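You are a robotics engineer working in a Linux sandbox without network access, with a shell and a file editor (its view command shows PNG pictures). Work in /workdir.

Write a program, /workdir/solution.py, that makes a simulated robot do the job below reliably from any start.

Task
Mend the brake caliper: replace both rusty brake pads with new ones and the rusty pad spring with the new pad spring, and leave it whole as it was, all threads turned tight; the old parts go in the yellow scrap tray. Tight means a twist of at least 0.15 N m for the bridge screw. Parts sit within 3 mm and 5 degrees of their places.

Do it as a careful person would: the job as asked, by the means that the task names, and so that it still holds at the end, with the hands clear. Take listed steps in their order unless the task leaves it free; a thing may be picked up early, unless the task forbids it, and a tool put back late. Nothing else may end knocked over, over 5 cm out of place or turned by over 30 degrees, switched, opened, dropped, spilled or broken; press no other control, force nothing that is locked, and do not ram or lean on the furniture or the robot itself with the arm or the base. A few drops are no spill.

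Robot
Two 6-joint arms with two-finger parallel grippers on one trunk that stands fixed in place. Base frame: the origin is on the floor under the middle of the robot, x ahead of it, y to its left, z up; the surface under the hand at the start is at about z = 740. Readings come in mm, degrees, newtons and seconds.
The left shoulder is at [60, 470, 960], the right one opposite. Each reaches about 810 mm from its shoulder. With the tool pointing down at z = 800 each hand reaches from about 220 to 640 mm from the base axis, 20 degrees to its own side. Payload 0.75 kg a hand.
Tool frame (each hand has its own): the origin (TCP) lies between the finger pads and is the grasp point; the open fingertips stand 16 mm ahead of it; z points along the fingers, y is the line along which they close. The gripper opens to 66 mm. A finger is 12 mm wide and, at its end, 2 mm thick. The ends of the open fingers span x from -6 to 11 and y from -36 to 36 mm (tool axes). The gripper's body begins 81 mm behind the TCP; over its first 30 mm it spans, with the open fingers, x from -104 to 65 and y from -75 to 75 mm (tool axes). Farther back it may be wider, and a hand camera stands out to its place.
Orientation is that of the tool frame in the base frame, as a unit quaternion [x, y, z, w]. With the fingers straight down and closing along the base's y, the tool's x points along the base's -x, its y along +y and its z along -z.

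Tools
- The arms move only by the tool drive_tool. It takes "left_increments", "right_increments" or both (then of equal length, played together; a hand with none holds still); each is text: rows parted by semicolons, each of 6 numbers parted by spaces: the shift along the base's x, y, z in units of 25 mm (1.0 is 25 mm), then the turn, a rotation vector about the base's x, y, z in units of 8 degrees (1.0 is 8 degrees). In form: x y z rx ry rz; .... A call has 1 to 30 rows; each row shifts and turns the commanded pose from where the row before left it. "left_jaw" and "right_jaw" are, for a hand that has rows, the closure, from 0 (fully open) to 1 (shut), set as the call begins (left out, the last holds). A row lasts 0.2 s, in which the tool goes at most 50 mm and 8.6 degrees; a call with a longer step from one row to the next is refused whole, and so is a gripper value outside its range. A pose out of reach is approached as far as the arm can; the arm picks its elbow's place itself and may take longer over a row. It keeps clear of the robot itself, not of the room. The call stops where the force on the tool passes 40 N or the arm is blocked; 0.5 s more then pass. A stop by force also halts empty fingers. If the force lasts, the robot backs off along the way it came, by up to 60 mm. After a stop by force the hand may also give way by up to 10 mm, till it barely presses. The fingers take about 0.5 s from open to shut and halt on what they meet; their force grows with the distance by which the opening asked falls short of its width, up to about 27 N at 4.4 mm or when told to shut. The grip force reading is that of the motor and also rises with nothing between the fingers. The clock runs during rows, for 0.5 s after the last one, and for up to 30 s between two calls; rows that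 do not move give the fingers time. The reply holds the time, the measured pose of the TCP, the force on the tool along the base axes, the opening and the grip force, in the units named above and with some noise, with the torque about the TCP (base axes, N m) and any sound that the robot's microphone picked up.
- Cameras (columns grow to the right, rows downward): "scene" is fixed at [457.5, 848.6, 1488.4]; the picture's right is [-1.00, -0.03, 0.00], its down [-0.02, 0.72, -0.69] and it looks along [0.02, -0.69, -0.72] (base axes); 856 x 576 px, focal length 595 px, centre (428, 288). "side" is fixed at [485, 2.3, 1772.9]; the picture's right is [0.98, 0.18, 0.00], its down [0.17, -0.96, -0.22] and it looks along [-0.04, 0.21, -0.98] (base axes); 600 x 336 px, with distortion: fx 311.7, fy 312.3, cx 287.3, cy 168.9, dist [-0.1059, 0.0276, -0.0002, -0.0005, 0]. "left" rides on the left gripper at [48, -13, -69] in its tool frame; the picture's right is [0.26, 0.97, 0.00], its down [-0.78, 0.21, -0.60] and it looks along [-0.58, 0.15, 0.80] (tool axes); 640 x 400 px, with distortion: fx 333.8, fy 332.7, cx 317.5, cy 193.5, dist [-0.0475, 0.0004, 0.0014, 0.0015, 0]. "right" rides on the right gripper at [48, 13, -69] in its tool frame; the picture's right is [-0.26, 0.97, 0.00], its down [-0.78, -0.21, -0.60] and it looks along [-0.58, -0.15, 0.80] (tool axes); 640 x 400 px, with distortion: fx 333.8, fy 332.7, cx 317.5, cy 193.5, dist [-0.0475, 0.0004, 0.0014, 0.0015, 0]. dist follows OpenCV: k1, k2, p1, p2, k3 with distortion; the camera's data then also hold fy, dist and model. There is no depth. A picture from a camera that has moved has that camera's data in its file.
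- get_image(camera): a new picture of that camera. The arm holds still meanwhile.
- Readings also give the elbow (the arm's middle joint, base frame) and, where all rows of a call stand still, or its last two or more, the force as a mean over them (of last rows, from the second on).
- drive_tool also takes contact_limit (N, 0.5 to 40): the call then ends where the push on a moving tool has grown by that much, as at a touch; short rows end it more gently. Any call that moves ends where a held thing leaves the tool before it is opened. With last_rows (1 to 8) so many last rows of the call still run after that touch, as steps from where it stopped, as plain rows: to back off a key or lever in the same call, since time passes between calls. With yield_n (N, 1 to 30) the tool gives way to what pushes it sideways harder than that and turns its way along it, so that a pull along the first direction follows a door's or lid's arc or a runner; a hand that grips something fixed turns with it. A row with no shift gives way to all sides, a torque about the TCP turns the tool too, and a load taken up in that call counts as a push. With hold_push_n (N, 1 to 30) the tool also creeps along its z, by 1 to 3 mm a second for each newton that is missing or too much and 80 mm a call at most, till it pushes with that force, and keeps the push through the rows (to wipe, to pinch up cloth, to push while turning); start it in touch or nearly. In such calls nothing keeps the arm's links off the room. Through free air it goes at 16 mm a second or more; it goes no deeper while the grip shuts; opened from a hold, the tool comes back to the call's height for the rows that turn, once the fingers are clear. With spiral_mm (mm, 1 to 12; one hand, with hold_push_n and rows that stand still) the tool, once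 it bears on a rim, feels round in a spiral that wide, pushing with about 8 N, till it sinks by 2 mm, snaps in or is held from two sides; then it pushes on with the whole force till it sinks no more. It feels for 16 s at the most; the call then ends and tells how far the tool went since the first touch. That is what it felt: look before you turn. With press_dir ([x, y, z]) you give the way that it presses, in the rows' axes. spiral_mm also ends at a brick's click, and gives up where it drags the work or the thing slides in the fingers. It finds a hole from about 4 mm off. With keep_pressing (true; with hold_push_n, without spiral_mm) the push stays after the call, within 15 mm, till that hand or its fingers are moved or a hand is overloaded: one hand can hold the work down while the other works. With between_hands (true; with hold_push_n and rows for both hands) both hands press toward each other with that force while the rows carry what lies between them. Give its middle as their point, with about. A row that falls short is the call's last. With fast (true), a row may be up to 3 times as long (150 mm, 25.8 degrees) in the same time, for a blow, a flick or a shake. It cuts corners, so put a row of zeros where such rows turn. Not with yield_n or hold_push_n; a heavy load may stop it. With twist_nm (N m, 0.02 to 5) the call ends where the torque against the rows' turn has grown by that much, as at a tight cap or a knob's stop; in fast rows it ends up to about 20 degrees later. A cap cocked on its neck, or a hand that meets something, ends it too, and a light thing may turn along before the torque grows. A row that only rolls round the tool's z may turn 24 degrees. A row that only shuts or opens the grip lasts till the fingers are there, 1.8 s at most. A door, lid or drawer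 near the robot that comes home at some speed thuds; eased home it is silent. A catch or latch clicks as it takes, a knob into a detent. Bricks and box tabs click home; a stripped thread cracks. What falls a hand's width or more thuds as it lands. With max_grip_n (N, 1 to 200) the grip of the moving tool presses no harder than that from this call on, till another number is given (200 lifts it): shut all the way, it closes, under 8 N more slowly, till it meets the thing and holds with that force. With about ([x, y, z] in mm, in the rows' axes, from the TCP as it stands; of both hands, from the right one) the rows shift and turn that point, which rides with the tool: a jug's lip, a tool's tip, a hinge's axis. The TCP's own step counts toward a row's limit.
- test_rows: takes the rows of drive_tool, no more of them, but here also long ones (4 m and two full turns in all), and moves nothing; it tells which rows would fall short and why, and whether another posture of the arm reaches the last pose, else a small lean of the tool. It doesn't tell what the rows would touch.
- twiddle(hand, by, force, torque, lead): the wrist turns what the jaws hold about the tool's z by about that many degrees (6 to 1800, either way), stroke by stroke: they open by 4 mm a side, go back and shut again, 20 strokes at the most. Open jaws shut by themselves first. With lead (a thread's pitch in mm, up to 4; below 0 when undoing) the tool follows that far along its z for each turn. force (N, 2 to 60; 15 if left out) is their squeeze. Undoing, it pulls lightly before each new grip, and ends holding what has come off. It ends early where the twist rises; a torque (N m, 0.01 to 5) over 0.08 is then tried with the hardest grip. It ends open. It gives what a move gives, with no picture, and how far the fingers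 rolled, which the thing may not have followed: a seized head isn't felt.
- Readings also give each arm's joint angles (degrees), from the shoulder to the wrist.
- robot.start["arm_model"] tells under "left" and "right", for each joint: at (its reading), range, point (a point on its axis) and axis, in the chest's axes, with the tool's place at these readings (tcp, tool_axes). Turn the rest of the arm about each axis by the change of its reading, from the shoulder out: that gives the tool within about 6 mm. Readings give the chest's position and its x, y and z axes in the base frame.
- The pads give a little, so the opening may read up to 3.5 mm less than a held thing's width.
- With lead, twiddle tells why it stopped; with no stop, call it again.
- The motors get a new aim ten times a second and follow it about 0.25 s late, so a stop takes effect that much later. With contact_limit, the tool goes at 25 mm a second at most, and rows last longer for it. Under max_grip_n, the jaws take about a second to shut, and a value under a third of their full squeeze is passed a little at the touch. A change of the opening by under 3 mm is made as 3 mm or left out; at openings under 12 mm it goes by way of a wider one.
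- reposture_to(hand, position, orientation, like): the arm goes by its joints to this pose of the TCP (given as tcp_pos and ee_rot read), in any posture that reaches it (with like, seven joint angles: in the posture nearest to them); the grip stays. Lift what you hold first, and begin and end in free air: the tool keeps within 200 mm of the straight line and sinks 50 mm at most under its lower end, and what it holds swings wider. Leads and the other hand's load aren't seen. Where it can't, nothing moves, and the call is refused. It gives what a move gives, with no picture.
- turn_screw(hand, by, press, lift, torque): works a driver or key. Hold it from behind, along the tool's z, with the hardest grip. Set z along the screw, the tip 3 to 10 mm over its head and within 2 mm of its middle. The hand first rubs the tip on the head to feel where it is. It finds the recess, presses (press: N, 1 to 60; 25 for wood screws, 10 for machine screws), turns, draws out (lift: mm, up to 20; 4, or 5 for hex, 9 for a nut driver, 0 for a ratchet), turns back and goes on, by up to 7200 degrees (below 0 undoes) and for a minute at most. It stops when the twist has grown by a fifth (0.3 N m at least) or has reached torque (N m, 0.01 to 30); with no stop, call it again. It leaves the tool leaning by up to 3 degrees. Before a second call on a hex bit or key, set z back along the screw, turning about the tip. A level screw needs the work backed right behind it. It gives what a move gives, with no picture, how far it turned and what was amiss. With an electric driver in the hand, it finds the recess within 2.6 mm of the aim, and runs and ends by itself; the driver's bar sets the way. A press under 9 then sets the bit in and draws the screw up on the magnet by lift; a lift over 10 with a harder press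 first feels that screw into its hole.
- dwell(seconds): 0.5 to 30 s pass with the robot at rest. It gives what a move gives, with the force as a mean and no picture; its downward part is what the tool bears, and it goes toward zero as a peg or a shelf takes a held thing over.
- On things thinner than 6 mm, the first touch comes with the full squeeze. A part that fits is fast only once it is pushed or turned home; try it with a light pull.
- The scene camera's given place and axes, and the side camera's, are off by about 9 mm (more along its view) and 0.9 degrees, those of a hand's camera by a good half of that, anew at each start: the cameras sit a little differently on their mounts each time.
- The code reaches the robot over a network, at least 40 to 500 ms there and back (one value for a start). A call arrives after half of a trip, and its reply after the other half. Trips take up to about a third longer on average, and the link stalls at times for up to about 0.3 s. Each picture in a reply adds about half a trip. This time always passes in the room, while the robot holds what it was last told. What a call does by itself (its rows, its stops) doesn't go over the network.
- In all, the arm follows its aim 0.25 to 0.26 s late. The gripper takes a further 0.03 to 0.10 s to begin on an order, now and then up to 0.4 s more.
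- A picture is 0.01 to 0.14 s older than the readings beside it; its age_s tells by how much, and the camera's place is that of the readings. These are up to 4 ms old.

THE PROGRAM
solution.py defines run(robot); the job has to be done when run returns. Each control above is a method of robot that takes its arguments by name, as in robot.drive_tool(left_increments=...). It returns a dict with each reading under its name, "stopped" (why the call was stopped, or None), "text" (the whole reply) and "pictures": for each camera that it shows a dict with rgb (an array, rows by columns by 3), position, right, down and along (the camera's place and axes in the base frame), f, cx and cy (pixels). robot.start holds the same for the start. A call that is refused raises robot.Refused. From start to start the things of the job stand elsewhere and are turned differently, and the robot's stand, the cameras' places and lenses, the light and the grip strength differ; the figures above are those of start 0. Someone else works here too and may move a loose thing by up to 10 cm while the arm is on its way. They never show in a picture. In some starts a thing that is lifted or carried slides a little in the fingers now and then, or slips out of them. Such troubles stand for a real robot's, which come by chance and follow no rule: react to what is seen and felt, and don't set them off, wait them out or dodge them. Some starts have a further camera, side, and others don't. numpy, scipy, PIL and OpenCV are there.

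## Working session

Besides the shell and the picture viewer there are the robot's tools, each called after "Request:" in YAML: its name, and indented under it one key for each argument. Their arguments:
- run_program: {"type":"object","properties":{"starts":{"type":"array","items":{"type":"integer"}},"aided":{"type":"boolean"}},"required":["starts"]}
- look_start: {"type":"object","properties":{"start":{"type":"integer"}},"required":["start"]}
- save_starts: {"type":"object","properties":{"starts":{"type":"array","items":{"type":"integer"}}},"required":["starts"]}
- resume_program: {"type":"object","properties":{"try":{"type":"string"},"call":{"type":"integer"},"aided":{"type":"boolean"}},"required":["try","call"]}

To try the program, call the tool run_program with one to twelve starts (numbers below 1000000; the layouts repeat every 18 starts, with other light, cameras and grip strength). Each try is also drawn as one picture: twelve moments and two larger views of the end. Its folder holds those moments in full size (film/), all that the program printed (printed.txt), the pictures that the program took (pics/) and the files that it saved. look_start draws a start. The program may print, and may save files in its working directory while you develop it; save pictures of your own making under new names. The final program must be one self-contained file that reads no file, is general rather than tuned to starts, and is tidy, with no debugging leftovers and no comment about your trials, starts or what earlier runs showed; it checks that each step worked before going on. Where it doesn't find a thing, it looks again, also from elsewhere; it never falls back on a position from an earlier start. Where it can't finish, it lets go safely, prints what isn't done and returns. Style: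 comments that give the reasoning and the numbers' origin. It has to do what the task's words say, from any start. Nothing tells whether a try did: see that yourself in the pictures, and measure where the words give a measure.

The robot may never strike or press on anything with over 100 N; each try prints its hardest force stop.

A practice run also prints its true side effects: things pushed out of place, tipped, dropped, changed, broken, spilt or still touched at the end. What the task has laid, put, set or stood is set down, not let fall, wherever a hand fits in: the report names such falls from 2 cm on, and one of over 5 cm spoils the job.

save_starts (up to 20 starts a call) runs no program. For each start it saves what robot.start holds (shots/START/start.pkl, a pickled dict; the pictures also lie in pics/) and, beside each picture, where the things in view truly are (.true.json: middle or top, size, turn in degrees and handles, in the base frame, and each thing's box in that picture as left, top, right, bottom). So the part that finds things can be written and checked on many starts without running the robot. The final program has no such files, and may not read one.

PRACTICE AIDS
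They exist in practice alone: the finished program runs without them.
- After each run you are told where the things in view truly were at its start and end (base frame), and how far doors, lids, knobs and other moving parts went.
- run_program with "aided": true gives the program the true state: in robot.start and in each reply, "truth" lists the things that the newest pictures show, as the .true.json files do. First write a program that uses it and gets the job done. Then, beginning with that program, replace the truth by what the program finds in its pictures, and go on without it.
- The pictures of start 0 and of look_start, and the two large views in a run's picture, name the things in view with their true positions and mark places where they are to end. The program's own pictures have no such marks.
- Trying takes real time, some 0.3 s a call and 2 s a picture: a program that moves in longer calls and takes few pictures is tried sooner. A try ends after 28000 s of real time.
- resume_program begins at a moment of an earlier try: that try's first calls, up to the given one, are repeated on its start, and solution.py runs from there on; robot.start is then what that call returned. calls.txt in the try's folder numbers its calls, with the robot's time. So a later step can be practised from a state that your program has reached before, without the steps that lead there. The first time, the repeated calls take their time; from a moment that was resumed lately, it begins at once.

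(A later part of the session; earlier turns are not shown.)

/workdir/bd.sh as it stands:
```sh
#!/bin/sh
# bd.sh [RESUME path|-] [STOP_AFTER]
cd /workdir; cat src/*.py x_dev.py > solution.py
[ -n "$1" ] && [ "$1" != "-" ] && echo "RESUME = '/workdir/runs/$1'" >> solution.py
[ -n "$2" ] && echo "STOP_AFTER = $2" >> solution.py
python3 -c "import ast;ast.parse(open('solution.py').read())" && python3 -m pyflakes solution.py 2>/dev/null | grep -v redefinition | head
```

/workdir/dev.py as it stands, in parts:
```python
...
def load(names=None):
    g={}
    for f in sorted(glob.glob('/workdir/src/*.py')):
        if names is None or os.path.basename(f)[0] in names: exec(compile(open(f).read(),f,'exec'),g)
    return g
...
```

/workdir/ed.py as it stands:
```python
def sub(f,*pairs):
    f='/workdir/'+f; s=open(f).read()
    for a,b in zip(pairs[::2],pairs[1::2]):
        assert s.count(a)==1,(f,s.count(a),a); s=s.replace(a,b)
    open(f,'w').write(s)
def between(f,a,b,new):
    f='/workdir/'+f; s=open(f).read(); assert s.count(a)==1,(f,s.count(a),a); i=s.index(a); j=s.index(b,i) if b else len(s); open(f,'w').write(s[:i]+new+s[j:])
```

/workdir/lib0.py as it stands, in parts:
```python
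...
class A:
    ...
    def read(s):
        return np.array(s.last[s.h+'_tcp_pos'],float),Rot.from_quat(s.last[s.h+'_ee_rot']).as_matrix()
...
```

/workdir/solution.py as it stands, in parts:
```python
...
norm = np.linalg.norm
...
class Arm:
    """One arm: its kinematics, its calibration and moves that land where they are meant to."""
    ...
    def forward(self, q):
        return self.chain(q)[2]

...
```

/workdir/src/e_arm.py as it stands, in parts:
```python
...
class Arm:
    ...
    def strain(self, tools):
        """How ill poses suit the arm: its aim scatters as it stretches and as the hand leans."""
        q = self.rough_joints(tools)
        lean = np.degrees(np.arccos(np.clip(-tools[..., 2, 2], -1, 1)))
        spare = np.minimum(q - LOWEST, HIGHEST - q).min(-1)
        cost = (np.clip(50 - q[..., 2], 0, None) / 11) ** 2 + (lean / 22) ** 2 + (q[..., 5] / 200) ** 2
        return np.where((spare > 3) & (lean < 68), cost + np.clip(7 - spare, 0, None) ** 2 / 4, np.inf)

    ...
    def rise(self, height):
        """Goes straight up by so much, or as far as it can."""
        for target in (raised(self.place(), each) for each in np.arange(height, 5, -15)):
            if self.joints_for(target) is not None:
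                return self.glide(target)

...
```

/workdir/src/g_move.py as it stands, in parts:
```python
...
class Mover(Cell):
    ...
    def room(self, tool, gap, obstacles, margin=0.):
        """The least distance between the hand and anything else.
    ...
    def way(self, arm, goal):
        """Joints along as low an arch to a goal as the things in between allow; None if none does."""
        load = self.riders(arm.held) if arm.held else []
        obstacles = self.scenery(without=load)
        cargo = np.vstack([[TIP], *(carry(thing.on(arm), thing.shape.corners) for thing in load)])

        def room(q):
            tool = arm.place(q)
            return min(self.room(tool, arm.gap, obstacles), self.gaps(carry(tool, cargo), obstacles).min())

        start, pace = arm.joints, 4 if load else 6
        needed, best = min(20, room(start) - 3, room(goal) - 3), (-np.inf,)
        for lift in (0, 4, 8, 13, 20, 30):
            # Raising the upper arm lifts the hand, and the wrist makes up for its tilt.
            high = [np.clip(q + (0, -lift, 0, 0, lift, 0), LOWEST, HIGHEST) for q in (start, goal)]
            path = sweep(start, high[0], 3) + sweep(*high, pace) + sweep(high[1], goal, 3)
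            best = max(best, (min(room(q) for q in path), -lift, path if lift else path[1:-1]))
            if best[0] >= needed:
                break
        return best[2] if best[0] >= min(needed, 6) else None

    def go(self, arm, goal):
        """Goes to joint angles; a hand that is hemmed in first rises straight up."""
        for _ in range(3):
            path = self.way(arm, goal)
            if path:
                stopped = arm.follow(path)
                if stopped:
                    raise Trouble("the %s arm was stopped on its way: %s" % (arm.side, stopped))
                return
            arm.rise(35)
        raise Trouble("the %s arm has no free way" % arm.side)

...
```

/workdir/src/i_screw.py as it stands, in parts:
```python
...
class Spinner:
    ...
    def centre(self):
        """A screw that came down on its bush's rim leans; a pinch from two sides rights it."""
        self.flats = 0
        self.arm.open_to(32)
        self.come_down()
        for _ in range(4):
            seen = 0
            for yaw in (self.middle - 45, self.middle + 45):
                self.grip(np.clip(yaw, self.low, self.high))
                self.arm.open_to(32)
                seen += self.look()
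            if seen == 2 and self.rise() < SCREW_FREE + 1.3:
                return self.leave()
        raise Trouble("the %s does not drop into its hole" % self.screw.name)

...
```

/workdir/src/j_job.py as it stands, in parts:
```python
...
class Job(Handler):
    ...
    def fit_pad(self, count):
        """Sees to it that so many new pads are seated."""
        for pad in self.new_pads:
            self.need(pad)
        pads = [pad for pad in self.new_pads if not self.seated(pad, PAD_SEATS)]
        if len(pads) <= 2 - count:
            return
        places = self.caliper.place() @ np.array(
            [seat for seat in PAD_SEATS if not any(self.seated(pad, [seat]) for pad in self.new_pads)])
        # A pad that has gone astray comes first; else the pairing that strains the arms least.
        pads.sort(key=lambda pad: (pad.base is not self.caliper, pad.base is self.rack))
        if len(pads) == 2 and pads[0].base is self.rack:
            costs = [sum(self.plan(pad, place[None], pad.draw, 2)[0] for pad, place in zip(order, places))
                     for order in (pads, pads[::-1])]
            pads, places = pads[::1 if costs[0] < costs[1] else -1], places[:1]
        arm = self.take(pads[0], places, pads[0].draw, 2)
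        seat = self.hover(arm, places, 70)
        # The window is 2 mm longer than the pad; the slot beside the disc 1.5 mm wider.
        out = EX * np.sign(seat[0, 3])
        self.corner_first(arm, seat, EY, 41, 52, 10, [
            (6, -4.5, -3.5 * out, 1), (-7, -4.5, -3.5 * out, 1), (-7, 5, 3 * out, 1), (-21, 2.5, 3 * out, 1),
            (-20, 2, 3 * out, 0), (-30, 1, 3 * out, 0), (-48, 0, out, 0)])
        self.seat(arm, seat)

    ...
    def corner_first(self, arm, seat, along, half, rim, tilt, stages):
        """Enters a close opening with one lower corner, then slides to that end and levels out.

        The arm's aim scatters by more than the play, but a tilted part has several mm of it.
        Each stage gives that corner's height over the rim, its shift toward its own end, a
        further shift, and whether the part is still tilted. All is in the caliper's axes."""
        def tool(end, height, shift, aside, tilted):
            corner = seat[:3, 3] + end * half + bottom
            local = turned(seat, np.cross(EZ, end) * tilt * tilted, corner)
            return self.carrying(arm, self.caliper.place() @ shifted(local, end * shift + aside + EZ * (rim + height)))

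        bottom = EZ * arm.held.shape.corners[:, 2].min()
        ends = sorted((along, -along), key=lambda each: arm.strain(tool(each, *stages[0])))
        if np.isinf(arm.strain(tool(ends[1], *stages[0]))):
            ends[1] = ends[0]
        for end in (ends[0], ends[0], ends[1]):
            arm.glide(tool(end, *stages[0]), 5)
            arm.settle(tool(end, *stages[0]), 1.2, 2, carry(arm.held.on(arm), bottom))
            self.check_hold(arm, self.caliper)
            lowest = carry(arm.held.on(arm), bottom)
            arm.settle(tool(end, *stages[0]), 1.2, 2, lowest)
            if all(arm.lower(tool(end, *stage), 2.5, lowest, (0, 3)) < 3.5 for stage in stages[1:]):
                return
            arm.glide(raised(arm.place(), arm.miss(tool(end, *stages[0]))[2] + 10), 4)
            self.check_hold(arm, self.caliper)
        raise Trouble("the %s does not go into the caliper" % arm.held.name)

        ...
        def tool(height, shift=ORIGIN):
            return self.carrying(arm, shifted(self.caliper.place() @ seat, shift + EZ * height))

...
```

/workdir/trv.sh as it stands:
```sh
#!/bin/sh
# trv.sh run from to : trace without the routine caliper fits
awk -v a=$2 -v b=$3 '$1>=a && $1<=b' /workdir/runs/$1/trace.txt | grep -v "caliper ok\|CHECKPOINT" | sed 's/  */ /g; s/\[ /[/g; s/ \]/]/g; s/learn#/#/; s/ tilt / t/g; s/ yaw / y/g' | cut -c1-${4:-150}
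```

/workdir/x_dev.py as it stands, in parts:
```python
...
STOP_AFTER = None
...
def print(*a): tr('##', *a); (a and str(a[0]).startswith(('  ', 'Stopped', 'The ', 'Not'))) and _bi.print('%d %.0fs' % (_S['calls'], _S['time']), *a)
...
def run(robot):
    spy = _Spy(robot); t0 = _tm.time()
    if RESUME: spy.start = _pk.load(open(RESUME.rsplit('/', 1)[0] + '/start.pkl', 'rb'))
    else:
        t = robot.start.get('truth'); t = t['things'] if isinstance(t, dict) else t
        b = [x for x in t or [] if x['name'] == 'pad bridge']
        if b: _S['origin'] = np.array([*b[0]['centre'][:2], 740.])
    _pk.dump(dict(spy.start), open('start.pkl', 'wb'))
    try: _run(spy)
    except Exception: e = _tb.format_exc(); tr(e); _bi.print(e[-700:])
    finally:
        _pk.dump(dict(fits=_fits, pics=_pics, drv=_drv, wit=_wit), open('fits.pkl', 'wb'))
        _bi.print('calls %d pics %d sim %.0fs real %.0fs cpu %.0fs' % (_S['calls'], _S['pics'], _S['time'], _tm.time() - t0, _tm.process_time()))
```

```bash
cd /workdir && grep CHECKPOINT runs/029_start6/trace.txt | tail -2; ./trv.sh 029_start6 575 690 130 | grep -v "new pad ok" | head -70; grep -n -A32 "def corner_first" src_025/j_job.py | sed -n 1,32p; grep -n -B1 -A5 "self.corner_first" src_025/j_job.py
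```

```text
 482   999 CHECKPOINT 6
 522  1073 CHECKPOINT 7
 586 1194 settle True 5 [0.5 -0.6 -0.3 -0. 0.6 0.2]
 589 1196 settle True 2 [-0.3 0.3 -0.7 -0.2 0.5 0.1]
 590 1198 lower -2.8 [0.4 0.2 2.8 0. 0.2 0.2]
 591 1200 lower 0.4 [0.4 5.1 -0.4 0.7 0.4 0.7]
 593 1203 lower 4.5 [-0.5 4.2 -4.5 0.8 0.6 0.2]
 597 1208 settle True 0 [-0.4 0.6 -2. 0.1 0. 0.2]
 599 1210 settle True 1 [-0. 0.5 -0.3 0.1 -0.1 -0.1]
 600 1212 lower 0.4 [0.9 1. -0.4 -0.1 0.1 -0.]
 601 1214 lower -1.7 [0.8 4.6 1.7 0.2 0.3 0.2]
 603 1217 lower 4.5 [-0.4 3.8 -4.5 0.7 0.5 0.]
 608 1225 settle True 2 [0.7 -0.5 0.3 0. -0.4 0.1]
 612 1228 ## the left arm cannot reach [452. 47. 916.]; trying again
 612 1228 aside left rel [0. -0.2 -1.] tip [-4.2 0.1 20.6] w 4.5 to [345. 25. 772.] up [0. 0. 1.] lean 9
 612 1228 set_down None [345. 25. 772.] 40
 618 1245 settle True 1 [-0.2 0.8 0.3 0. 0.1 0.1]
 619 1247 release at [-124.2 -31.9 34.3] y40 t0 ERR [1.8 -5.9 -17.7] y1 t1 lead [0.2 1.4 1. -0.2 -1. 0.1]
 623 1252 pick new pad left w 4.5 x0.0 lean 10 [-57. 50. 69. -3. 48. -10.] at [-124.2 -31.9 31.8] y40 t0 ERR [1.8 -5.9 -20.2] y1 t
 634 1264 settle True 5 [0.3 -0.3 -0.8 0.3 0.1 0.1]
 637 1267 settle True 1 [-0.7 0.6 -0.2 0.3 0.4 -0.3]
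 638 1269 shut 4.6 force 29
 640 1272 settle True 1 [1.6 1.2 0. -0.3 -0.1 0.]
 650 1290 settle True 2 [1. 0.2 -0.5 -0.3 -0.2 0.1]
 653 1293 settle True 2 [-0.2 0.5 1.2 -0.3 -0.2 -0.]
 654 1295 lower 1.8 [-1. 1. -1.8 0.3 0.3 0.1]
 655 1297 lower 0.7 [-0.2 5.1 -0.7 0.4 0.1 0.3]
 657 1300 lower 4.8 [-1.6 4.6 -4.8 0.8 0.5 0.2]
 662 1307 settle True 1 [-0.5 1. 0.4 0.2 0.3 -0.2]
 664 1309 settle True 1 [0.1 0.2 -0.5 0.2 0.4 -0.2]
 666 1312 lower -3.7 [1. 0.3 3.7 0.1 -0.4 -0.1]
 667 1313 lower 0.6 [-0.1 4.5 -0.6 0.4 0.3 0.5]
 669 1317 lower 4.5 [-1.4 4.2 -4.5 1. 0.3 -0.]
 674 1325 settle True 2 [-0.7 0.5 -1.8 0.3 -0.3 -0.3]
 678 1328 settle True 3 [-0.1 0.5 -0. 0.5 0.1 -0.3]
 679 1330 lower -1.6 [-0.8 0.1 1.6 -0.3 0.1 -0.]
 680 1332 lower 0.8 [-6.2 -6.3 -0.8 -0.4 0.2 -0.6]
 682 1335 lower 5.9 [-6.2 -5.3 -5.9 0. 0.5 -0.6]
 684 1338 ## the new pad does not go into the caliper; trying again
 684 1338 aside left rel [0. -0.2 -1.] tip [-4.1 -2.1 20.4] w 4.5 to [345. 25. 772.] up [0. 0. 1.] lean 11
 684 1338 set_down None [345. 25. 772.] 40
 689 1356 settle True 0 [0.1 2.5 -0.4 0.1 0.2 -0.]
 690 1357 release at [-123.4 -32.1 33.7] y39 t1 ERR [-0.4 -3.1 -22.3] y0 t1 lead [0.2 1.5 0.6 -0.2 -0.3 0.1]
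240:    def corner_first(self, arm, seat, along, half, rim, tilt, stages):
241-        """Enters a close opening with one lower corner, then slides to that end and levels out.
242-
243-        The arm's aim scatters by more than the play, but a tilted part has several mm of it.
244-        Each stage gives that corner's height over the rim, its shift toward its own end, a
245-        further shift, and whether the part is still tilted. All is in the caliper's axes."""
246-        def tool(end, height, shift, aside, tilted):
247-            corner = seat[:3, 3] + end * half + EZ * arm.held.shape.corners[:, 2].min()
248-            local = turned(seat, np.cross(EZ, end) * tilt * tilted, corner)
249-            return self.carrying(arm, self.caliper.place() @ shifted(local, end * shift + aside + EZ * (rim + height)))
250-
251-        end = min((along, -along), key=lambda each: arm.strain(tool(each, *stages[0])))
252-        lowest = carry(arm.held.on(arm), EZ * arm.held.shape.corners[:, 2].min())
253-        arm.glide(tool(end, *stages[0]), 5)
254-        arm.settle(tool(end, *stages[0]), 1.2, 2, lowest)
255-        self.check_hold(arm, self.caliper)
256-        arm.settle(tool(end, *stages[0]), 1.2, 2, lowest)
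257-        for stage in stages[1:]:
258-            if arm.lower(tool(end, *stage), 2.5, lowest, (0, 3)) > 3.5:
259-                arm.glide(raised(tool(end, *stages[0]), 10), 4)
260-                raise Trouble("the %s does not go into the caliper" % arm.held.name)
261-
262-    def seat(self, arm, seat):
263-        part = arm.held
264-        if arm.lower(self.carrying(arm, self.caliper.place() @ seat), 1) > 2.5:
265-            arm.glide(raised(arm.place(), part.draw), 4)
266-            raise Trouble("the %s does not reach its seat" % part.name)
267-        self.release(arm, self.caliper, seat, spread(1, 1.5))
268-        self.check_place(arm, part)
269-
270-    def fit_bridge(self):
271-        places = self.caliper.place() @ np.array(BRIDGE_SEATS)
215-        outward = EX * np.sign(seats[0][0, 3])
216:        self.corner_first(arm, seats[0], EY, 41, 52, 10, [
217-            (6, -4.5, -3.5 * outward, 1), (-7, -4.5, -3.5 * outward, 1), (-7, 4, 3 * outward, 1),
218-            (-13, 3.5, 3 * outward, 0), (-30, 1, 3 * outward, 0), (-48, 0, outward, 0)])
219-        self.seat(arm, seats[0])
220-
221-    def fit_spring(self):
--
226-        # It passes between the tabs, 18 mm above its seat, with 1.8 mm to spare on either side.
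227:        self.corner_first(arm, seat, EX, 19, 18, 15, [
228-            (5, -3.5, ORIGIN, 1), (-5, -3.5, ORIGIN, 1), (-5, 4, ORIGIN, 1), (-9, 3.5, ORIGIN, 0)])
229-        arm.settle(self.carrying(arm, raised(self.caliper.place() @ seat, 9)), 1, 2)
230-        self.seat(arm, seat)
231-
232-    def hover(self, arm, seat, height):
```

```bash
cd /workdir && ls runs | tr '\n' ' '; grep -h "does not go\|does not reach" runs/02[345]_start*/printed.txt | cut -c1-100 | head; for r in runs/025_start*; do echo $r $(awk '/fit the first new pad/{f=1} /fit the new spring/{f=0} f&&/ lower /{printf "%s ", $4} /release/&&f{printf "| "}' $r/trace.txt); done; for r in runs/029_start*; do echo $r $(awk '/fit the first new pad/{f=1} /fit the new spring/{f=0} f&&/ lower /{printf "%s ", $4} /release/&&f{printf "| "}' $r/trace.txt) | cut -c1-200; done
```

```text
002_start4 003_start0 004_start0 005_start4 006_start0 006_start4 007_start11 007_start5 008_start5 009_start4 010_start4 011_start4 012_start4 013_start4 014_start4 015_start4 016_start4 017_start4 018_start4 019_start4 020_start4 021_start0 021_start4 021_start5 021_start9 022_start5 023_start5 024_start5 025_start0 025_start1 025_start10 025_start15 025_start16 025_start17 025_start2 025_start3 025_start5 025_start6 025_start7 025_start9 026_start2 027_start0 027_start1 027_start4 027_start9 028_start0 028_start1 028_start4 028_start9 029_start0 029_start15 029_start17 029_start2 029_start6 029_start7 723 1476s   the new spring does not reach its seat; trying again
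770 1559s   the new spring does not reach its seat; trying again
575 1092s   the new pad does not go into the caliper; trying again
615 1149s   the new pad does not go into the caliper; trying again
791 1431s   the new spring does not reach its seat; trying again
runs/025_start0 | 2.4 1.3 0.4 1.4 -0.3 0.1 | |
runs/025_start1 1.0 1.1 -2.8 1.4 0.3 -0.0 | 2.0 0.9 1.2 0.8 0.9 -0.0 |
runs/025_start10 | 1.0 -0.8 1.7 -2.6 0.4 0.6 | | 1.6 0.3 -3.0 -1.3 0.2 0.7 |
runs/025_start15
runs/025_start16 1.2 -0.4 -0.9 -1.1 -0.2 0.5 | -1.0 1.1 1.4 0.8 -0.4 1.1 |
runs/025_start17 | 1.3 1.4 8.5 | -0.9 1.8 9.7 | -2.4 0.8 1.8 2.4 0.5 1.0 | | 0.4 0.3 -1.4 0.8 -1.8 1.5 |
runs/025_start2 |
runs/025_start3 | -0.3 1.1 -2.9 0.8 -1.6 0.8 | | 2.3 0.0 1.8 2.0 0.6 1.0 |
runs/025_start5 -1.9 0.8 -1.2 -0.1 0.9 0.1 | 0.2 1.8 1.3 -1.0 0.9 0.9 |
runs/025_start6
runs/025_start7
runs/025_start9 0.8 -0.6 -0.4 -0.5 -0.9 0.1 | 1.0 0.5 0.6 0.6 -0.1 0.0 |
runs/029_start0 | 1.9 1.1 3.7 2.3 2.2 3.7 1.5 1.1 3.7 | -1.5 -0.6 3.2 8.8 -0.0 -0.6 3.5 0.8 1.7 -2.3 0.2 | | -2.5 -0.9 4.5 0.4 0.2 4.6 -0.7 1.6 4.1 | 0.4 0.2 4.5 1.6 0.6 5.1 -1.4 0.6 4.9 | -0.7 -2.1 4
runs/029_start15 | -1.8 -0.2 3.2 9.2 -3.7 -2.2 3.6 0.2 -0.7 3.4 8.1 | 1.2 -2.4 4.0 -0.4 -1.5 4.5 -1.2 -1.1 5.5 | -2.0 -0.7 3.9 -0.7 -1.9 4.0 -3.2 -4.0 4.9 | -3.2 -0.1 3.6 0.2 -1.7 4.1 -1.4 -4.4 4.9 | 
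runs/029_start17 | -3.4 1.1 4.7 -0.3 1.9 5.0 -3.9 1.1 4.6 | 1.0 -1.4 4.5 1.5 -1.2 5.1 -3.3 -1.7 6.0 | 0.7 -0.1 4.5 -0.5 -0.6 5.1 -2.7 1.7 7.1 | 2.5 -0.9 4.9 -2.9 -1.3 5.0 -3.1 1.2 6.6 | 0.3 -0.1 4.7 0
runs/029_start2 | -0.9 0.8 3.3 9.4 -0.6 -1.9 1.6 8.2 1.2 2.1 3.8 | -2.4 -0.6 3.0 -0.1 1.4 0.4 0.8 | | -0.1 -1.3 3.9 0.6 -0.1 4.2 -2.2 0.1 1.9 8.9 | -3.0 0.6 1.5 7.8 2.2 -0.9 1.7 8.8 0.7 -0.9 4.0 | -0.
runs/029_start6 | -2.8 0.4 4.5 0.4 -1.7 4.5 | 1.8 0.7 4.8 -3.7 0.6 4.5 -1.6 0.8 5.9 | 1.0 0.4 4.5 1.2 0.1 4.3 -2.8 -2.1 5.5 | 2.3 1.4 4.3 1.2 -0.1 4.5 -6.2 0.4 4.7 | -0.3 1.0 4.5 -0.8 -1.1 3.8 0.9 1.3
runs/029_start7 | 0.1 1.6 8.0 -2.1 1.2 5.3 | -1.0 -0.9 5.0 0.2 -0.8 5.3 0.7 0.2 5.4 | -2.4 1.4 4.5 0.9 -0.4 4.9 -1.8 -2.6 5.3 | -3.2 0.9 4.2 0.8 -0.4 5.0 | 0.3 1.8 5.3 0.9 0.2 5.2 -2.2 -1.4 4.3 | 1.2 
```

```bash
cd /workdir && ./trv.sh 025_start17 555 660 130 | grep "lower\|settle\|new pad ok\|pick" | cut -c1-130 | head -48;  for r in 025_start1 025_start10 025_start3; do awk '/fit the first new pad/{f=1} /fit the new spring/{f=0} f&&/ lower /' runs/$r/trace.txt | sed 's/  */ /g' | cut -d' ' -f4-8 | tr '\n' ';'; echo; done
```

```text
 555 1060 #112 p81 l new pad ok 74/0.84 d 1.1/0.4 at [-104.7 -122.9 61.8] y-140 t1 ERR [-1.7 1.1 0.8] y-0 t1
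 558 1073 #114 p82 l new pad ok 66/0.78 d 0.1/0.1 at [22.4 19.8 193.7] y180 t1 ERR [-0.6 0.8 1.7] y-0 t1
 561 1075 #116 p83 l new pad ok 52/0.70 d 0.0/0.0 at [20.4 0.4 145.] y-180 t0 ERR [-0.6 1.4 1.] y0 t0
 568 1082 settle False 6 [0.8 1.3 -1.4 -0.7 0.2 -0.2]
 569 1082 #118 p84 l new pad ok 69/0.78 d 0.1/0.0 at [14.5 1.2 142.9] y-180 t9 ERR [-0.5 2.2 0.9] y0 t10
 570 1083 settle True 1 [-1.1 0.1 -0.3 -0.5 0.4 -0.1]
 571 1084 lower 1.3 [-1.5 0.4 -1.3 -0.4 0.2 -0.1]
 572 1086 lower 1.4 [2.3 2.9 -1.4 -0.3 0. 0.1]
 574 1090 lower 8.5 [-1.8 1.2 -8.5 0.8 0.1 -0.6]
 578 1100 #119 p85 l new pad ok 75/0.81 d 0.1/0.2 at [122.4 101.2 59.1] y-140 t0 ERR [-1.6 2.2 0.1] y-0 t4
 579 1101 settle True 0 [-0.6 -0.9 0.9 0. 0.3 -0.3]
 585 1109 pick new pad left grip 23 lean 25 [-27. 59. 55. -16. 40. 31.] at [123.8 99.3 31.7] y-141 t0 ERR [-0.2 0.3 -27.3] y-1 t4
 588 1114 #120 p86 l new pad ok 98/1.00 d 1.3/0.0 at [124.4 98.3 31.7] y-141 t0 ERR [-0.6 0.3 -0.3] y0 t0
 590 1116 #121 p87 l new pad ok 116/0.97 d 0.3/0.1 at [124.3 98.6 31.8] y-141 t0 ERR [-0.7 0.6 -0.2] y0 t0
 592 1118 settle True 1 [0. 0.5 1.1 0.2 -0.1 -0.5]
 593 1118 #122 p88 l new pad ok 123/0.99 d 0.4/0.1 at [123.9 98.7 31.8] y-141 t0 ERR [-1.1 0.7 -0.2] y0 t0
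 594 1120 settle True 0 [-1. -0.6 -0.9 -0.1 0.2 -0.2]
 598 1126 settle True 2 [-0.3 0.4 -1.1 -0.1 -0. 0.]
 599 1126 #123 p89 l new pad ok 75/0.84 d 0.2/0.3 at [124.6 99.2 62.8] y-141 t0 ERR [-1.4 1.2 0.8] y-0 t0
 601 1132 #125 p90 l new pad ok 67/0.76 d 0.2/0.2 at [20. 19.1 193.5] y180 t1 ERR [0. 1.1 1.5] y-0 t1
 603 1134 #127 p91 l new pad ok 67/0.75 d 0.1/0.1 at [16.1 3.6 139.4] y180 t1 ERR [0.1 1.6 1.4] y-0 t1
 607 1138 settle True 3 [-0.6 0. 0. -0. 0.2 0.3]
 608 1138 #129 p92 l new pad ok 67/0.76 d 0.0/0.1 at [15.8 2.8 140.1] y180 t10 ERR [-0.2 1.8 2.1] y-0 t10
 609 1140 settle True 1 [-0.9 0.1 -1.5 -0. 0.3 0.4]
 611 1142 lower -0.9 [1.2 0.4 0.9 0.2 0.1 0.2]
 612 1144 lower 1.8 [2.2 2.7 -1.8 0.1 -0.5 0.4]
 614 1147 lower 9.7 [-1.2 2.1 -9.7 0.8 0.3 -0.3]
 618 1158 #130 p93 l new pad ok 78/0.83 d 0.0/0.1 at [124.3 99.1 62.2] y-140 t0 ERR [-1.7 2.1 0.2] y-0 t2
 620 1161 settle True 0 [0.4 0.1 1.6 0.3 -0. 0.1]
 625 1168 pick new pad left grip 23 lean 25 [-27. 59. 55. -16. 40. 31.] at [123.9 97.8 31.8] y-141 t0 ERR [-2.1 0.8 -30.2] y-1 t2
 628 1173 #131 p94 l new pad ok 96/0.99 d 0.3/0.2 at [124.2 97.7 31.8] y-140 t0 ERR [-0.8 0.7 -0.2] y1 t0
 630 1174 #132 p95 l new pad ok 112/0.98 d 0.2/0.1 at [124.2 97.5 31.9] y-141 t0 ERR [-0.8 0.5 -0.1] y0 t0
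 633 1178 settle True 2 [-0.2 1. 0.1 0.1 0.4 0.2]
 634 1178 #133 p96 l new pad ok 118/0.97 d 0.4/0.1 at [124. 97.9 31.9] y-141 t0 ERR [-1. 0.9 -0.1] y0 t0
 638 1182 settle False 3 [0.5 1.2 -0.5 0. 0.2 0.]
 641 1187 settle True 1 [-0.7 -1. 0.8 -0.2 -0.3 -0.2]
 642 1187 #134 p97 l new pad ok 74/0.77 d 0.2/0.5 at [123.9 98.5 60.8] y-141 t1 ERR [-1.1 0.5 0.8] y0 t0
 644 1193 #136 p98 l new pad ok 73/0.81 d 0.1/0.1 at [17.1 19.3 188.1] y180 t0 ERR [-0.9 1.3 1.1] y-0 t0
 647 1196 #138 p99 l new pad ok 70/0.79 d 0.1/0.1 at [19.4 0.1 145.9] y180 t0 ERR [0.4 1.1 0.9] y-0 t1
 651 1200 settle True 3 [-0.3 -0.8 -0.2 -0.5 -0.1 -0.2]
 652 1200 #140 p100 l new pad ok 70/0.77 d 0.1/0.0 at [15.6 3.7 140.8] y-180 t10 ERR [-0.4 1.7 1.8] y0 t10
 655 1203 settle True 3 [-1.2 0.3 -1.8 -0.5 0.1 -0.2]
 657 1206 lower -2.4 [-0.6 -1. 2.4 -0.1 0.3 -0.2]
 658 1207 lower 0.8 [2.4 3. -0.8 -0. 0.1 0.1]
 659 1209 lower 1.8 [2.3 1.7 -1.8 0. 0.3 -0.]
 660 1211 lower 2.4 [2.2 0.3 -2.4 0. -0.2 0.2]
lower 1.0 [-2. -0.5 -1.;lower 1.1 [-2. -4.3 -1.1;lower -2.8 [-2.6 -2.7 2.8;lower 1.4 [-3. -0. -1.4;lower 0.3 [-1.2 -0.3 -0.3;lower -0.0 [-1.2 -0.6 0.;lower 2.0 [-0.7 -1.1 -2.;lower 0.9 [ 3.4 -4.1;lower 1.2 [ 2. -2.9;lower 0.8 [ 1.6 -1.5;lower 0.9 [ 0. -0.3;lower -0.0 [-1.1 -0.4 0.;
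lower 1.0 [ 2. 0.1;lower -0.8 [ 6.3 3.1;lower 1.7 [ 2.9 2.1;lower -2.6 [ 2.7 0.;lower 0.4 [ 1.4 -1.1;lower 0.6 [-0.1 -0.6 -0.6;lower 1.6 [ 0.5 1.3;lower 0.3 [-1. 3.5 -0.3;lower -3.0 [-1.1 1. 3.;lower -1.3 [-1.8 -0.5 1.3;lower 0.2 [-0.5 -1.3 -0.2;lower 0.7 [ 0.1 -0.9;
lower -0.3 [-0.5 0.4 0.3;lower 1.1 [-5.1 -4.4 -1.1;lower -2.9 [-2.3 -3. 2.9;lower 0.8 [-2.4 -1.2 -0.8;lower -1.6 [-0.8 -0.3 1.6;lower 0.8 [-0.5 0.2 -0.8;lower 2.3 [ 0.9 1.5;lower 0.0 [ 1.7 4.1;lower 1.8 [ 1.8 2.7;lower 2.0 [ 2. 0.8;lower 0.6 [ 0.3 0.1;lower 1.0 [-0.7 0.5 -1.;
```

```bash
cd /workdir && cat > /tmp/e1.py <<'EOF'
import sys; sys.path.insert(0,'/workdir')
from ed import *
sub('src/j_job.py','''(-7, 5, 3 * out, 1), (-21, 2.5, 3 * out, 1),
            (-20, 2, 3 * out, 0), (-30, 1, 3 * out, 0), (-48, 0, out, 0)])''','''(-7, 4.5, 3 * out, 1), (-10, 5.5, 3 * out, .3),
            (-16, 3.5, 3 * out, 0), (-30, 1, 3 * out, 0), (-48, 0, out, 0)])''',
'''further shift, and whether the part is still tilted.''','''further shift, and the share of the tilt that is left.''',
'''        if np.isinf(arm.strain(tool(ends[1], *stages[0]))):
''','''        if arm.strain(tool(ends[1], *stages[0])) > 6:
''')
sub('src/g_move.py','''        return best[2] if best[0] >= min(needed, 6) else None
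''','''        return best[2] if best[0] >= min(needed, 6) and room(start) > 1 else None
''','''        for _ in range(3):
            path = self.way(arm, goal)''','''        for _ in range(4):
            path = self.way(arm, goal)''','arm.rise(35)','arm.rise(30)')
EOF
python3 /tmp/e1.py; for s in 0 2 15 6 7 17; do echo $s $(grep "CHECKPOINT [78]" runs/029_start$s/trace.txt | awk '{print $1}'); done; ./bd.sh 029_start17/ck07.pkl 11; ./trv.sh 029_start7 405 460 150 | head -40
```

```text
0 402 544
2 503 661
15 489
6 522
7 536
17 488
 407 950 #65 p51 l rusty spring ok 41/0.91 d 0.1/0.0 at [0. -0. 96.3] y-0 t0 ERR [0. -0. 0.3] y-0 t0
 409 952 #67 p52 l rusty spring NO 30/0.54 d 0.0/0.0 at [0. -0. 96.3] y-0 t0 ERR [0. -0. 0.3] y-0 t0
 413 958 settle True 3 [-0.2 -0.2 -0.2 -0.6 -0.3 -0.1]
 414 958 #69 p53 l rusty spring NO 20/0.42 d 0.0/0.0 at [0. -0. 96.3] y-0 t0 ERR [0. -0. 0.3] y-0 t0
 416 962 settle True 1 [-0.8 0. 0.4 -0.2 -0.2 0.1]
 417 964 shut 19.9 force 32
 418 966 settle True 0 [0.2 0.7 2.6 0. -0.2 0.3]
 419 966 #70 p54 l rusty spring ok 124/0.85 d 0.7/0.2 at [-0.2 -0.7 122.6] y-0 t0 ERR [-0.2 0.3 0.6] y-0 t0
 420 970 REPLY drive_tool stopped in row 4 (left hand): the held thing left the tool; the commanded pose is now the measured one | stopped in row 4 (l
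 421 971 ## the rusty spring slipped out of the fingers; trying again
 421 971 whereabouts rusty spring [473.3 55.9 899.4]
 434 1001 wit#0 [490.1 49. 836.6] up [0.7 -0.3 0.7] [710.2 -47.8 883.2] up [-0.1 -0.8 0.6] [679.8 131.1 775.5] up [-0.4 -0.8 0.4]
 437 1021 #71 p58 l rusty spring ok 106/0.95 d 2.3/1.6 at [7.7 0.5 102.8] y30 t50 ERR [-0.3 0.5 -0.2] y17 t51
 440 1028 #72 p59 l rusty spring ok 98/0.96 d 0.7/0.2 at [7.6 0.4 103.3] y30 t50 ERR [-0.4 0.4 0.3] y17 t51
 440 1028 located True caliper [0.7 -0.3 0.6] at [7.6 0.4 103.3] y30 t50 ERR [-0.4 0.4 0.3] y17 t51
 442 1034 #73 p60 l scrap tray ok 169/0.98 d 1.1/0.2 at [9.8 280.3 21.4] y2 t0 ERR [-0.2 0.3 1.4] y0 t0
 442 1034 pick rusty spring left w 20 x0.0 lean 28 [-51. 50. 64. 24. 43. -73.] at [7.6 0.4 103.3] y30 t50 ERR [-0.4 0.4 0.3] y17 t51
 447 1046 #75 p61 l rusty spring ok 106/0.93 d 0.3/0.2 at [7.7 0.7 103.5] y30 t50 ERR [-0.3 0.7 0.5] y17 t51
 449 1048 #77 p62 l rusty spring ok 86/0.85 d 0.2/0.3 at [7.6 0.5 103.6] y30 t50 ERR [-0.4 0.5 0.6] y17 t51
 450 1051 settle True 0 [-0.4 0.9 -0.1 0.2 0.1 0.1]
 451 1051 #79 p63 l rusty spring ok 80/0.90 d 0.1/0.2 at [7.6 0.4 103.6] y31 t50 ERR [-0.4 0.4 0.6] y18 t51
 456 1058 settle False 3 [0.6 -0.2 -0.1 0.2 0.1 -0.5]
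 457 1060 shut 19.1 force 33
 458 1063 settle True 0 [-0.2 -0.7 0.1 -0. -0.1 0.]
 459 1063 #80 p64 l rusty spring ok 91/0.89 d 1.2/1.4 at [7.2 -0.5 145.4] y31 t50 ERR [-0.8 0.5 0.4] y16 t49
```

```bash
cd /workdir && cat > /tmp/e1.py <<'EOF'
import sys; sys.path.insert(0,'/workdir')
from ed import *
sub('x_dev.py','''    if RESUME: spy.start = _pk.load(''','''    global RESUME
    if isinstance(RESUME, list):
        r = robot.dwell(seconds=.5); here = np.r_[r['left_tcp_pos'], r['right_tcp_pos']]
        def off(p):
            st = _pk.load(open(p, 'rb'))['st']; s0 = _pk.load(open(p.rsplit('/', 1)[0] + '/start.pkl', 'rb'))
            class R: start = s0
            return norm(here - np.concatenate([Arm(R, side).forward(v['joints'])[:3, 3] for side, (_, v) in zip(('left', 'right'), st['arms'])]))
        RESUME = min(RESUME, key=off); _bi.print('resume', RESUME[14:], '%.1f' % off(RESUME))
    if RESUME: spy.start = _pk.load(''')
EOF
python3 /tmp/e1.py; cat > bd.sh <<'EOF'
#!/bin/sh
# bd.sh ["run/ckNN run/ckNN ..."|-] [STOP_AFTER]
cd /workdir; cat src/*.py x_dev.py $X > solution.py
if [ -n "$1" ] && [ "$1" != "-" ]; then echo "RESUME = ['/workdir/runs/%s.pkl' % p for p in '$1'.split()]" >> solution.py
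  for p in $1; do k=$(echo $p | sed 's/.*ck0*//'); echo $p $(grep "CHECKPOINT ${k:-0}\$" runs/${p%/*}/trace.txt | awk '{print $1}'); done; fi
[ -n "$2" ] && echo "STOP_AFTER = $2" >> solution.py
python3 -c "import ast;ast.parse(open('solution.py').read())"
EOF
./bd.sh "029_start17/ck07 029_start6/ck07" 11
```

```text
029_start17/ck07 488
029_start6/ck07 522
```

Request:
resume_program:
  try: "029_start17"
  call: 488
  aided: true

```text
start 17: the program ran to its end; ended at 1422 s after 257 calls; force stops 0; side effects: none; picture: runs/030_start17/film.png
truly, at the start (base frame, mm): new brake pad middle [498.0, -210.0, 776.0], turned -90.0 degrees; new brake pad middle [552.0, -210.0, 776.0], turned -90.0 degrees; new pad spring middle [707.0, -195.0, 746.0], turned 125.0 degrees; pad bridge middle [475.0, 50.0, 844.0], turned -90.0 degrees; bridge screw middle [475.0, 106.0, 843.0], turned -90.0 degrees; bridge screw middle [475.0, -6.0, 843.0], turned -90.0 degrees; rusty brake pad middle [456.0, 50.0, 816.0], turned -90.0 degrees; rusty brake pad middle [493.0, 50.0, 816.0], turned 90.0 degrees; rusty pad spring middle [475.0, 50.0, 836.0], turned -90.0 degrees; scrap top [485.0, 330.0, 744.0], turned -88.0 degrees; green t-handle hex key middle [320.0, -264.0, 800.0], turned -180.0 degrees; yellow scrap tray middle [485.0, 330.0, 760.0], turned -88.0 degrees
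truly, at the end (base frame, mm): new brake pad middle [493.0, 50.0, 816.0], turned 90.0 degrees; new brake pad middle [457.0, 50.0, 816.0], turned -90.0 degrees; new pad spring middle [474.0, 51.0, 836.0], turned 90.0 degrees; pad bridge middle [475.0, 51.0, 844.0], turned -90.0 degrees; bridge screw middle [473.0, 107.0, 855.0], turned 36.0 degrees; bridge screw middle [473.0, -5.0, 855.0], turned -67.0 degrees; rusty brake pad middle [502.0, 402.0, 776.0], turned -8.0 degrees; rusty brake pad middle [440.0, 293.0, 776.0], turned -88.0 degrees; rusty pad spring middle [517.0, 329.0, 750.0], turned -108.0 degrees; scrap top [485.0, 330.0, 744.0], turned -88.0 degrees; green t-handle hex key middle [320.0, -264.0, 800.0], turned -180.0 degrees; yellow scrap tray middle [485.0, 330.0, 760.0], turned -88.0 degrees
resume 029_start17/ck07.pkl 3.1
742 1409s The caliper is mended.
calls 744 pics 44 sim 1422s real 258s cpu 30s
```

Request:
resume_program:
  try: "029_start6"
  call: 522
  aided: true

```text
start 6: the program ran to its end; ended at 1601 s after 282 calls; force stops 0; side effects: none; picture: runs/031_start6/film.png
truly, at the start (base frame, mm): new brake pad middle [498.0, -210.0, 776.0], turned -90.0 degrees; new brake pad middle [552.0, -210.0, 776.0], turned -90.0 degrees; new pad spring middle [417.0, -237.0, 746.0], turned 118.0 degrees; pad bridge middle [475.0, 50.0, 844.0], turned -90.0 degrees; bridge screw middle [475.0, 106.0, 843.0], turned -90.0 degrees; bridge screw middle [475.0, -6.0, 843.0], turned -90.0 degrees; rusty brake pad middle [456.0, 50.0, 816.0], turned -90.0 degrees; rusty brake pad middle [494.0, 50.0, 816.0], turned 90.0 degrees; rusty pad spring middle [475.0, 50.0, 836.0], turned -90.0 degrees; scrap top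 [485.0, 330.0, 744.0], turned -88.0 degrees; green t-handle hex key middle [320.0, -264.0, 800.0], turned -180.0 degrees; yellow scrap tray middle [485.0, 330.0, 760.0], turned -88.0 degrees; caliper leaflet middle [699.0, 202.0, 873.0], turned -87.0 degrees
truly, at the end (base frame, mm): new brake pad middle [494.0, 49.0, 816.0], turned 90.0 degrees; new brake pad middle [457.0, 49.0, 816.0], turned -90.0 degrees; new pad spring middle [475.0, 50.0, 836.0], turned 90.0 degrees; pad bridge middle [475.0, 50.0, 844.0], turned -90.0 degrees; bridge screw middle [472.0, 106.0, 855.0], turned 12.0 degrees; bridge screw middle [472.0, -5.0, 855.0], turned -18.0 degrees; rusty brake pad middle [537.0, 296.0, 776.0], turned -87.0 degrees; rusty brake pad middle [453.0, 382.0, 776.0], turned 52.0 degrees; rusty pad spring middle [454.0, 289.0, 750.0], turned -108.0 degrees; scrap top [485.0, 330.0, 744.0], turned -88.0 degrees; green t-handle hex key middle [320.0, -264.0, 800.0], turned -180.0 degrees; yellow scrap tray middle [485.0, 330.0, 760.0], turned -88.0 degrees
resume 029_start6/ck07.pkl 3.1
801 1590s The caliper is mended.
calls 803 pics 49 sim 1601s real 268s cpu 36s
```

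```bash
cd /workdir && ./bd.sh; for r in 030_start17 031_start6; do echo $r $(awk '/ lower /{printf "%s ", $4} /release/{printf "| "}' runs/$r/trace.txt); done; rm -rf runs/00[2-9]* runs/01[0-9]* runs/02[0-4]*; df -h . | tail -1
```

```text
030_start17 | -0.5 -1.1 0.3 -0.6 -1.8 -1.0 0.9 | | 2.0 2.2 1.7 -0.9 -0.9 0.2 1.3 | -0.9 -0.8 -2.9 3.3 | 2.9 |
031_start6 | 1.9 2.2 -0.2 2.2 0.4 -2.2 1.4 | | 2.0 1.6 0.4 2.1 -1.4 0.6 0.9 | | 1.2 1.0 0.7 0.7 | 4.4 |
/dev/vda        252G  4.4G   77G   6% /
```

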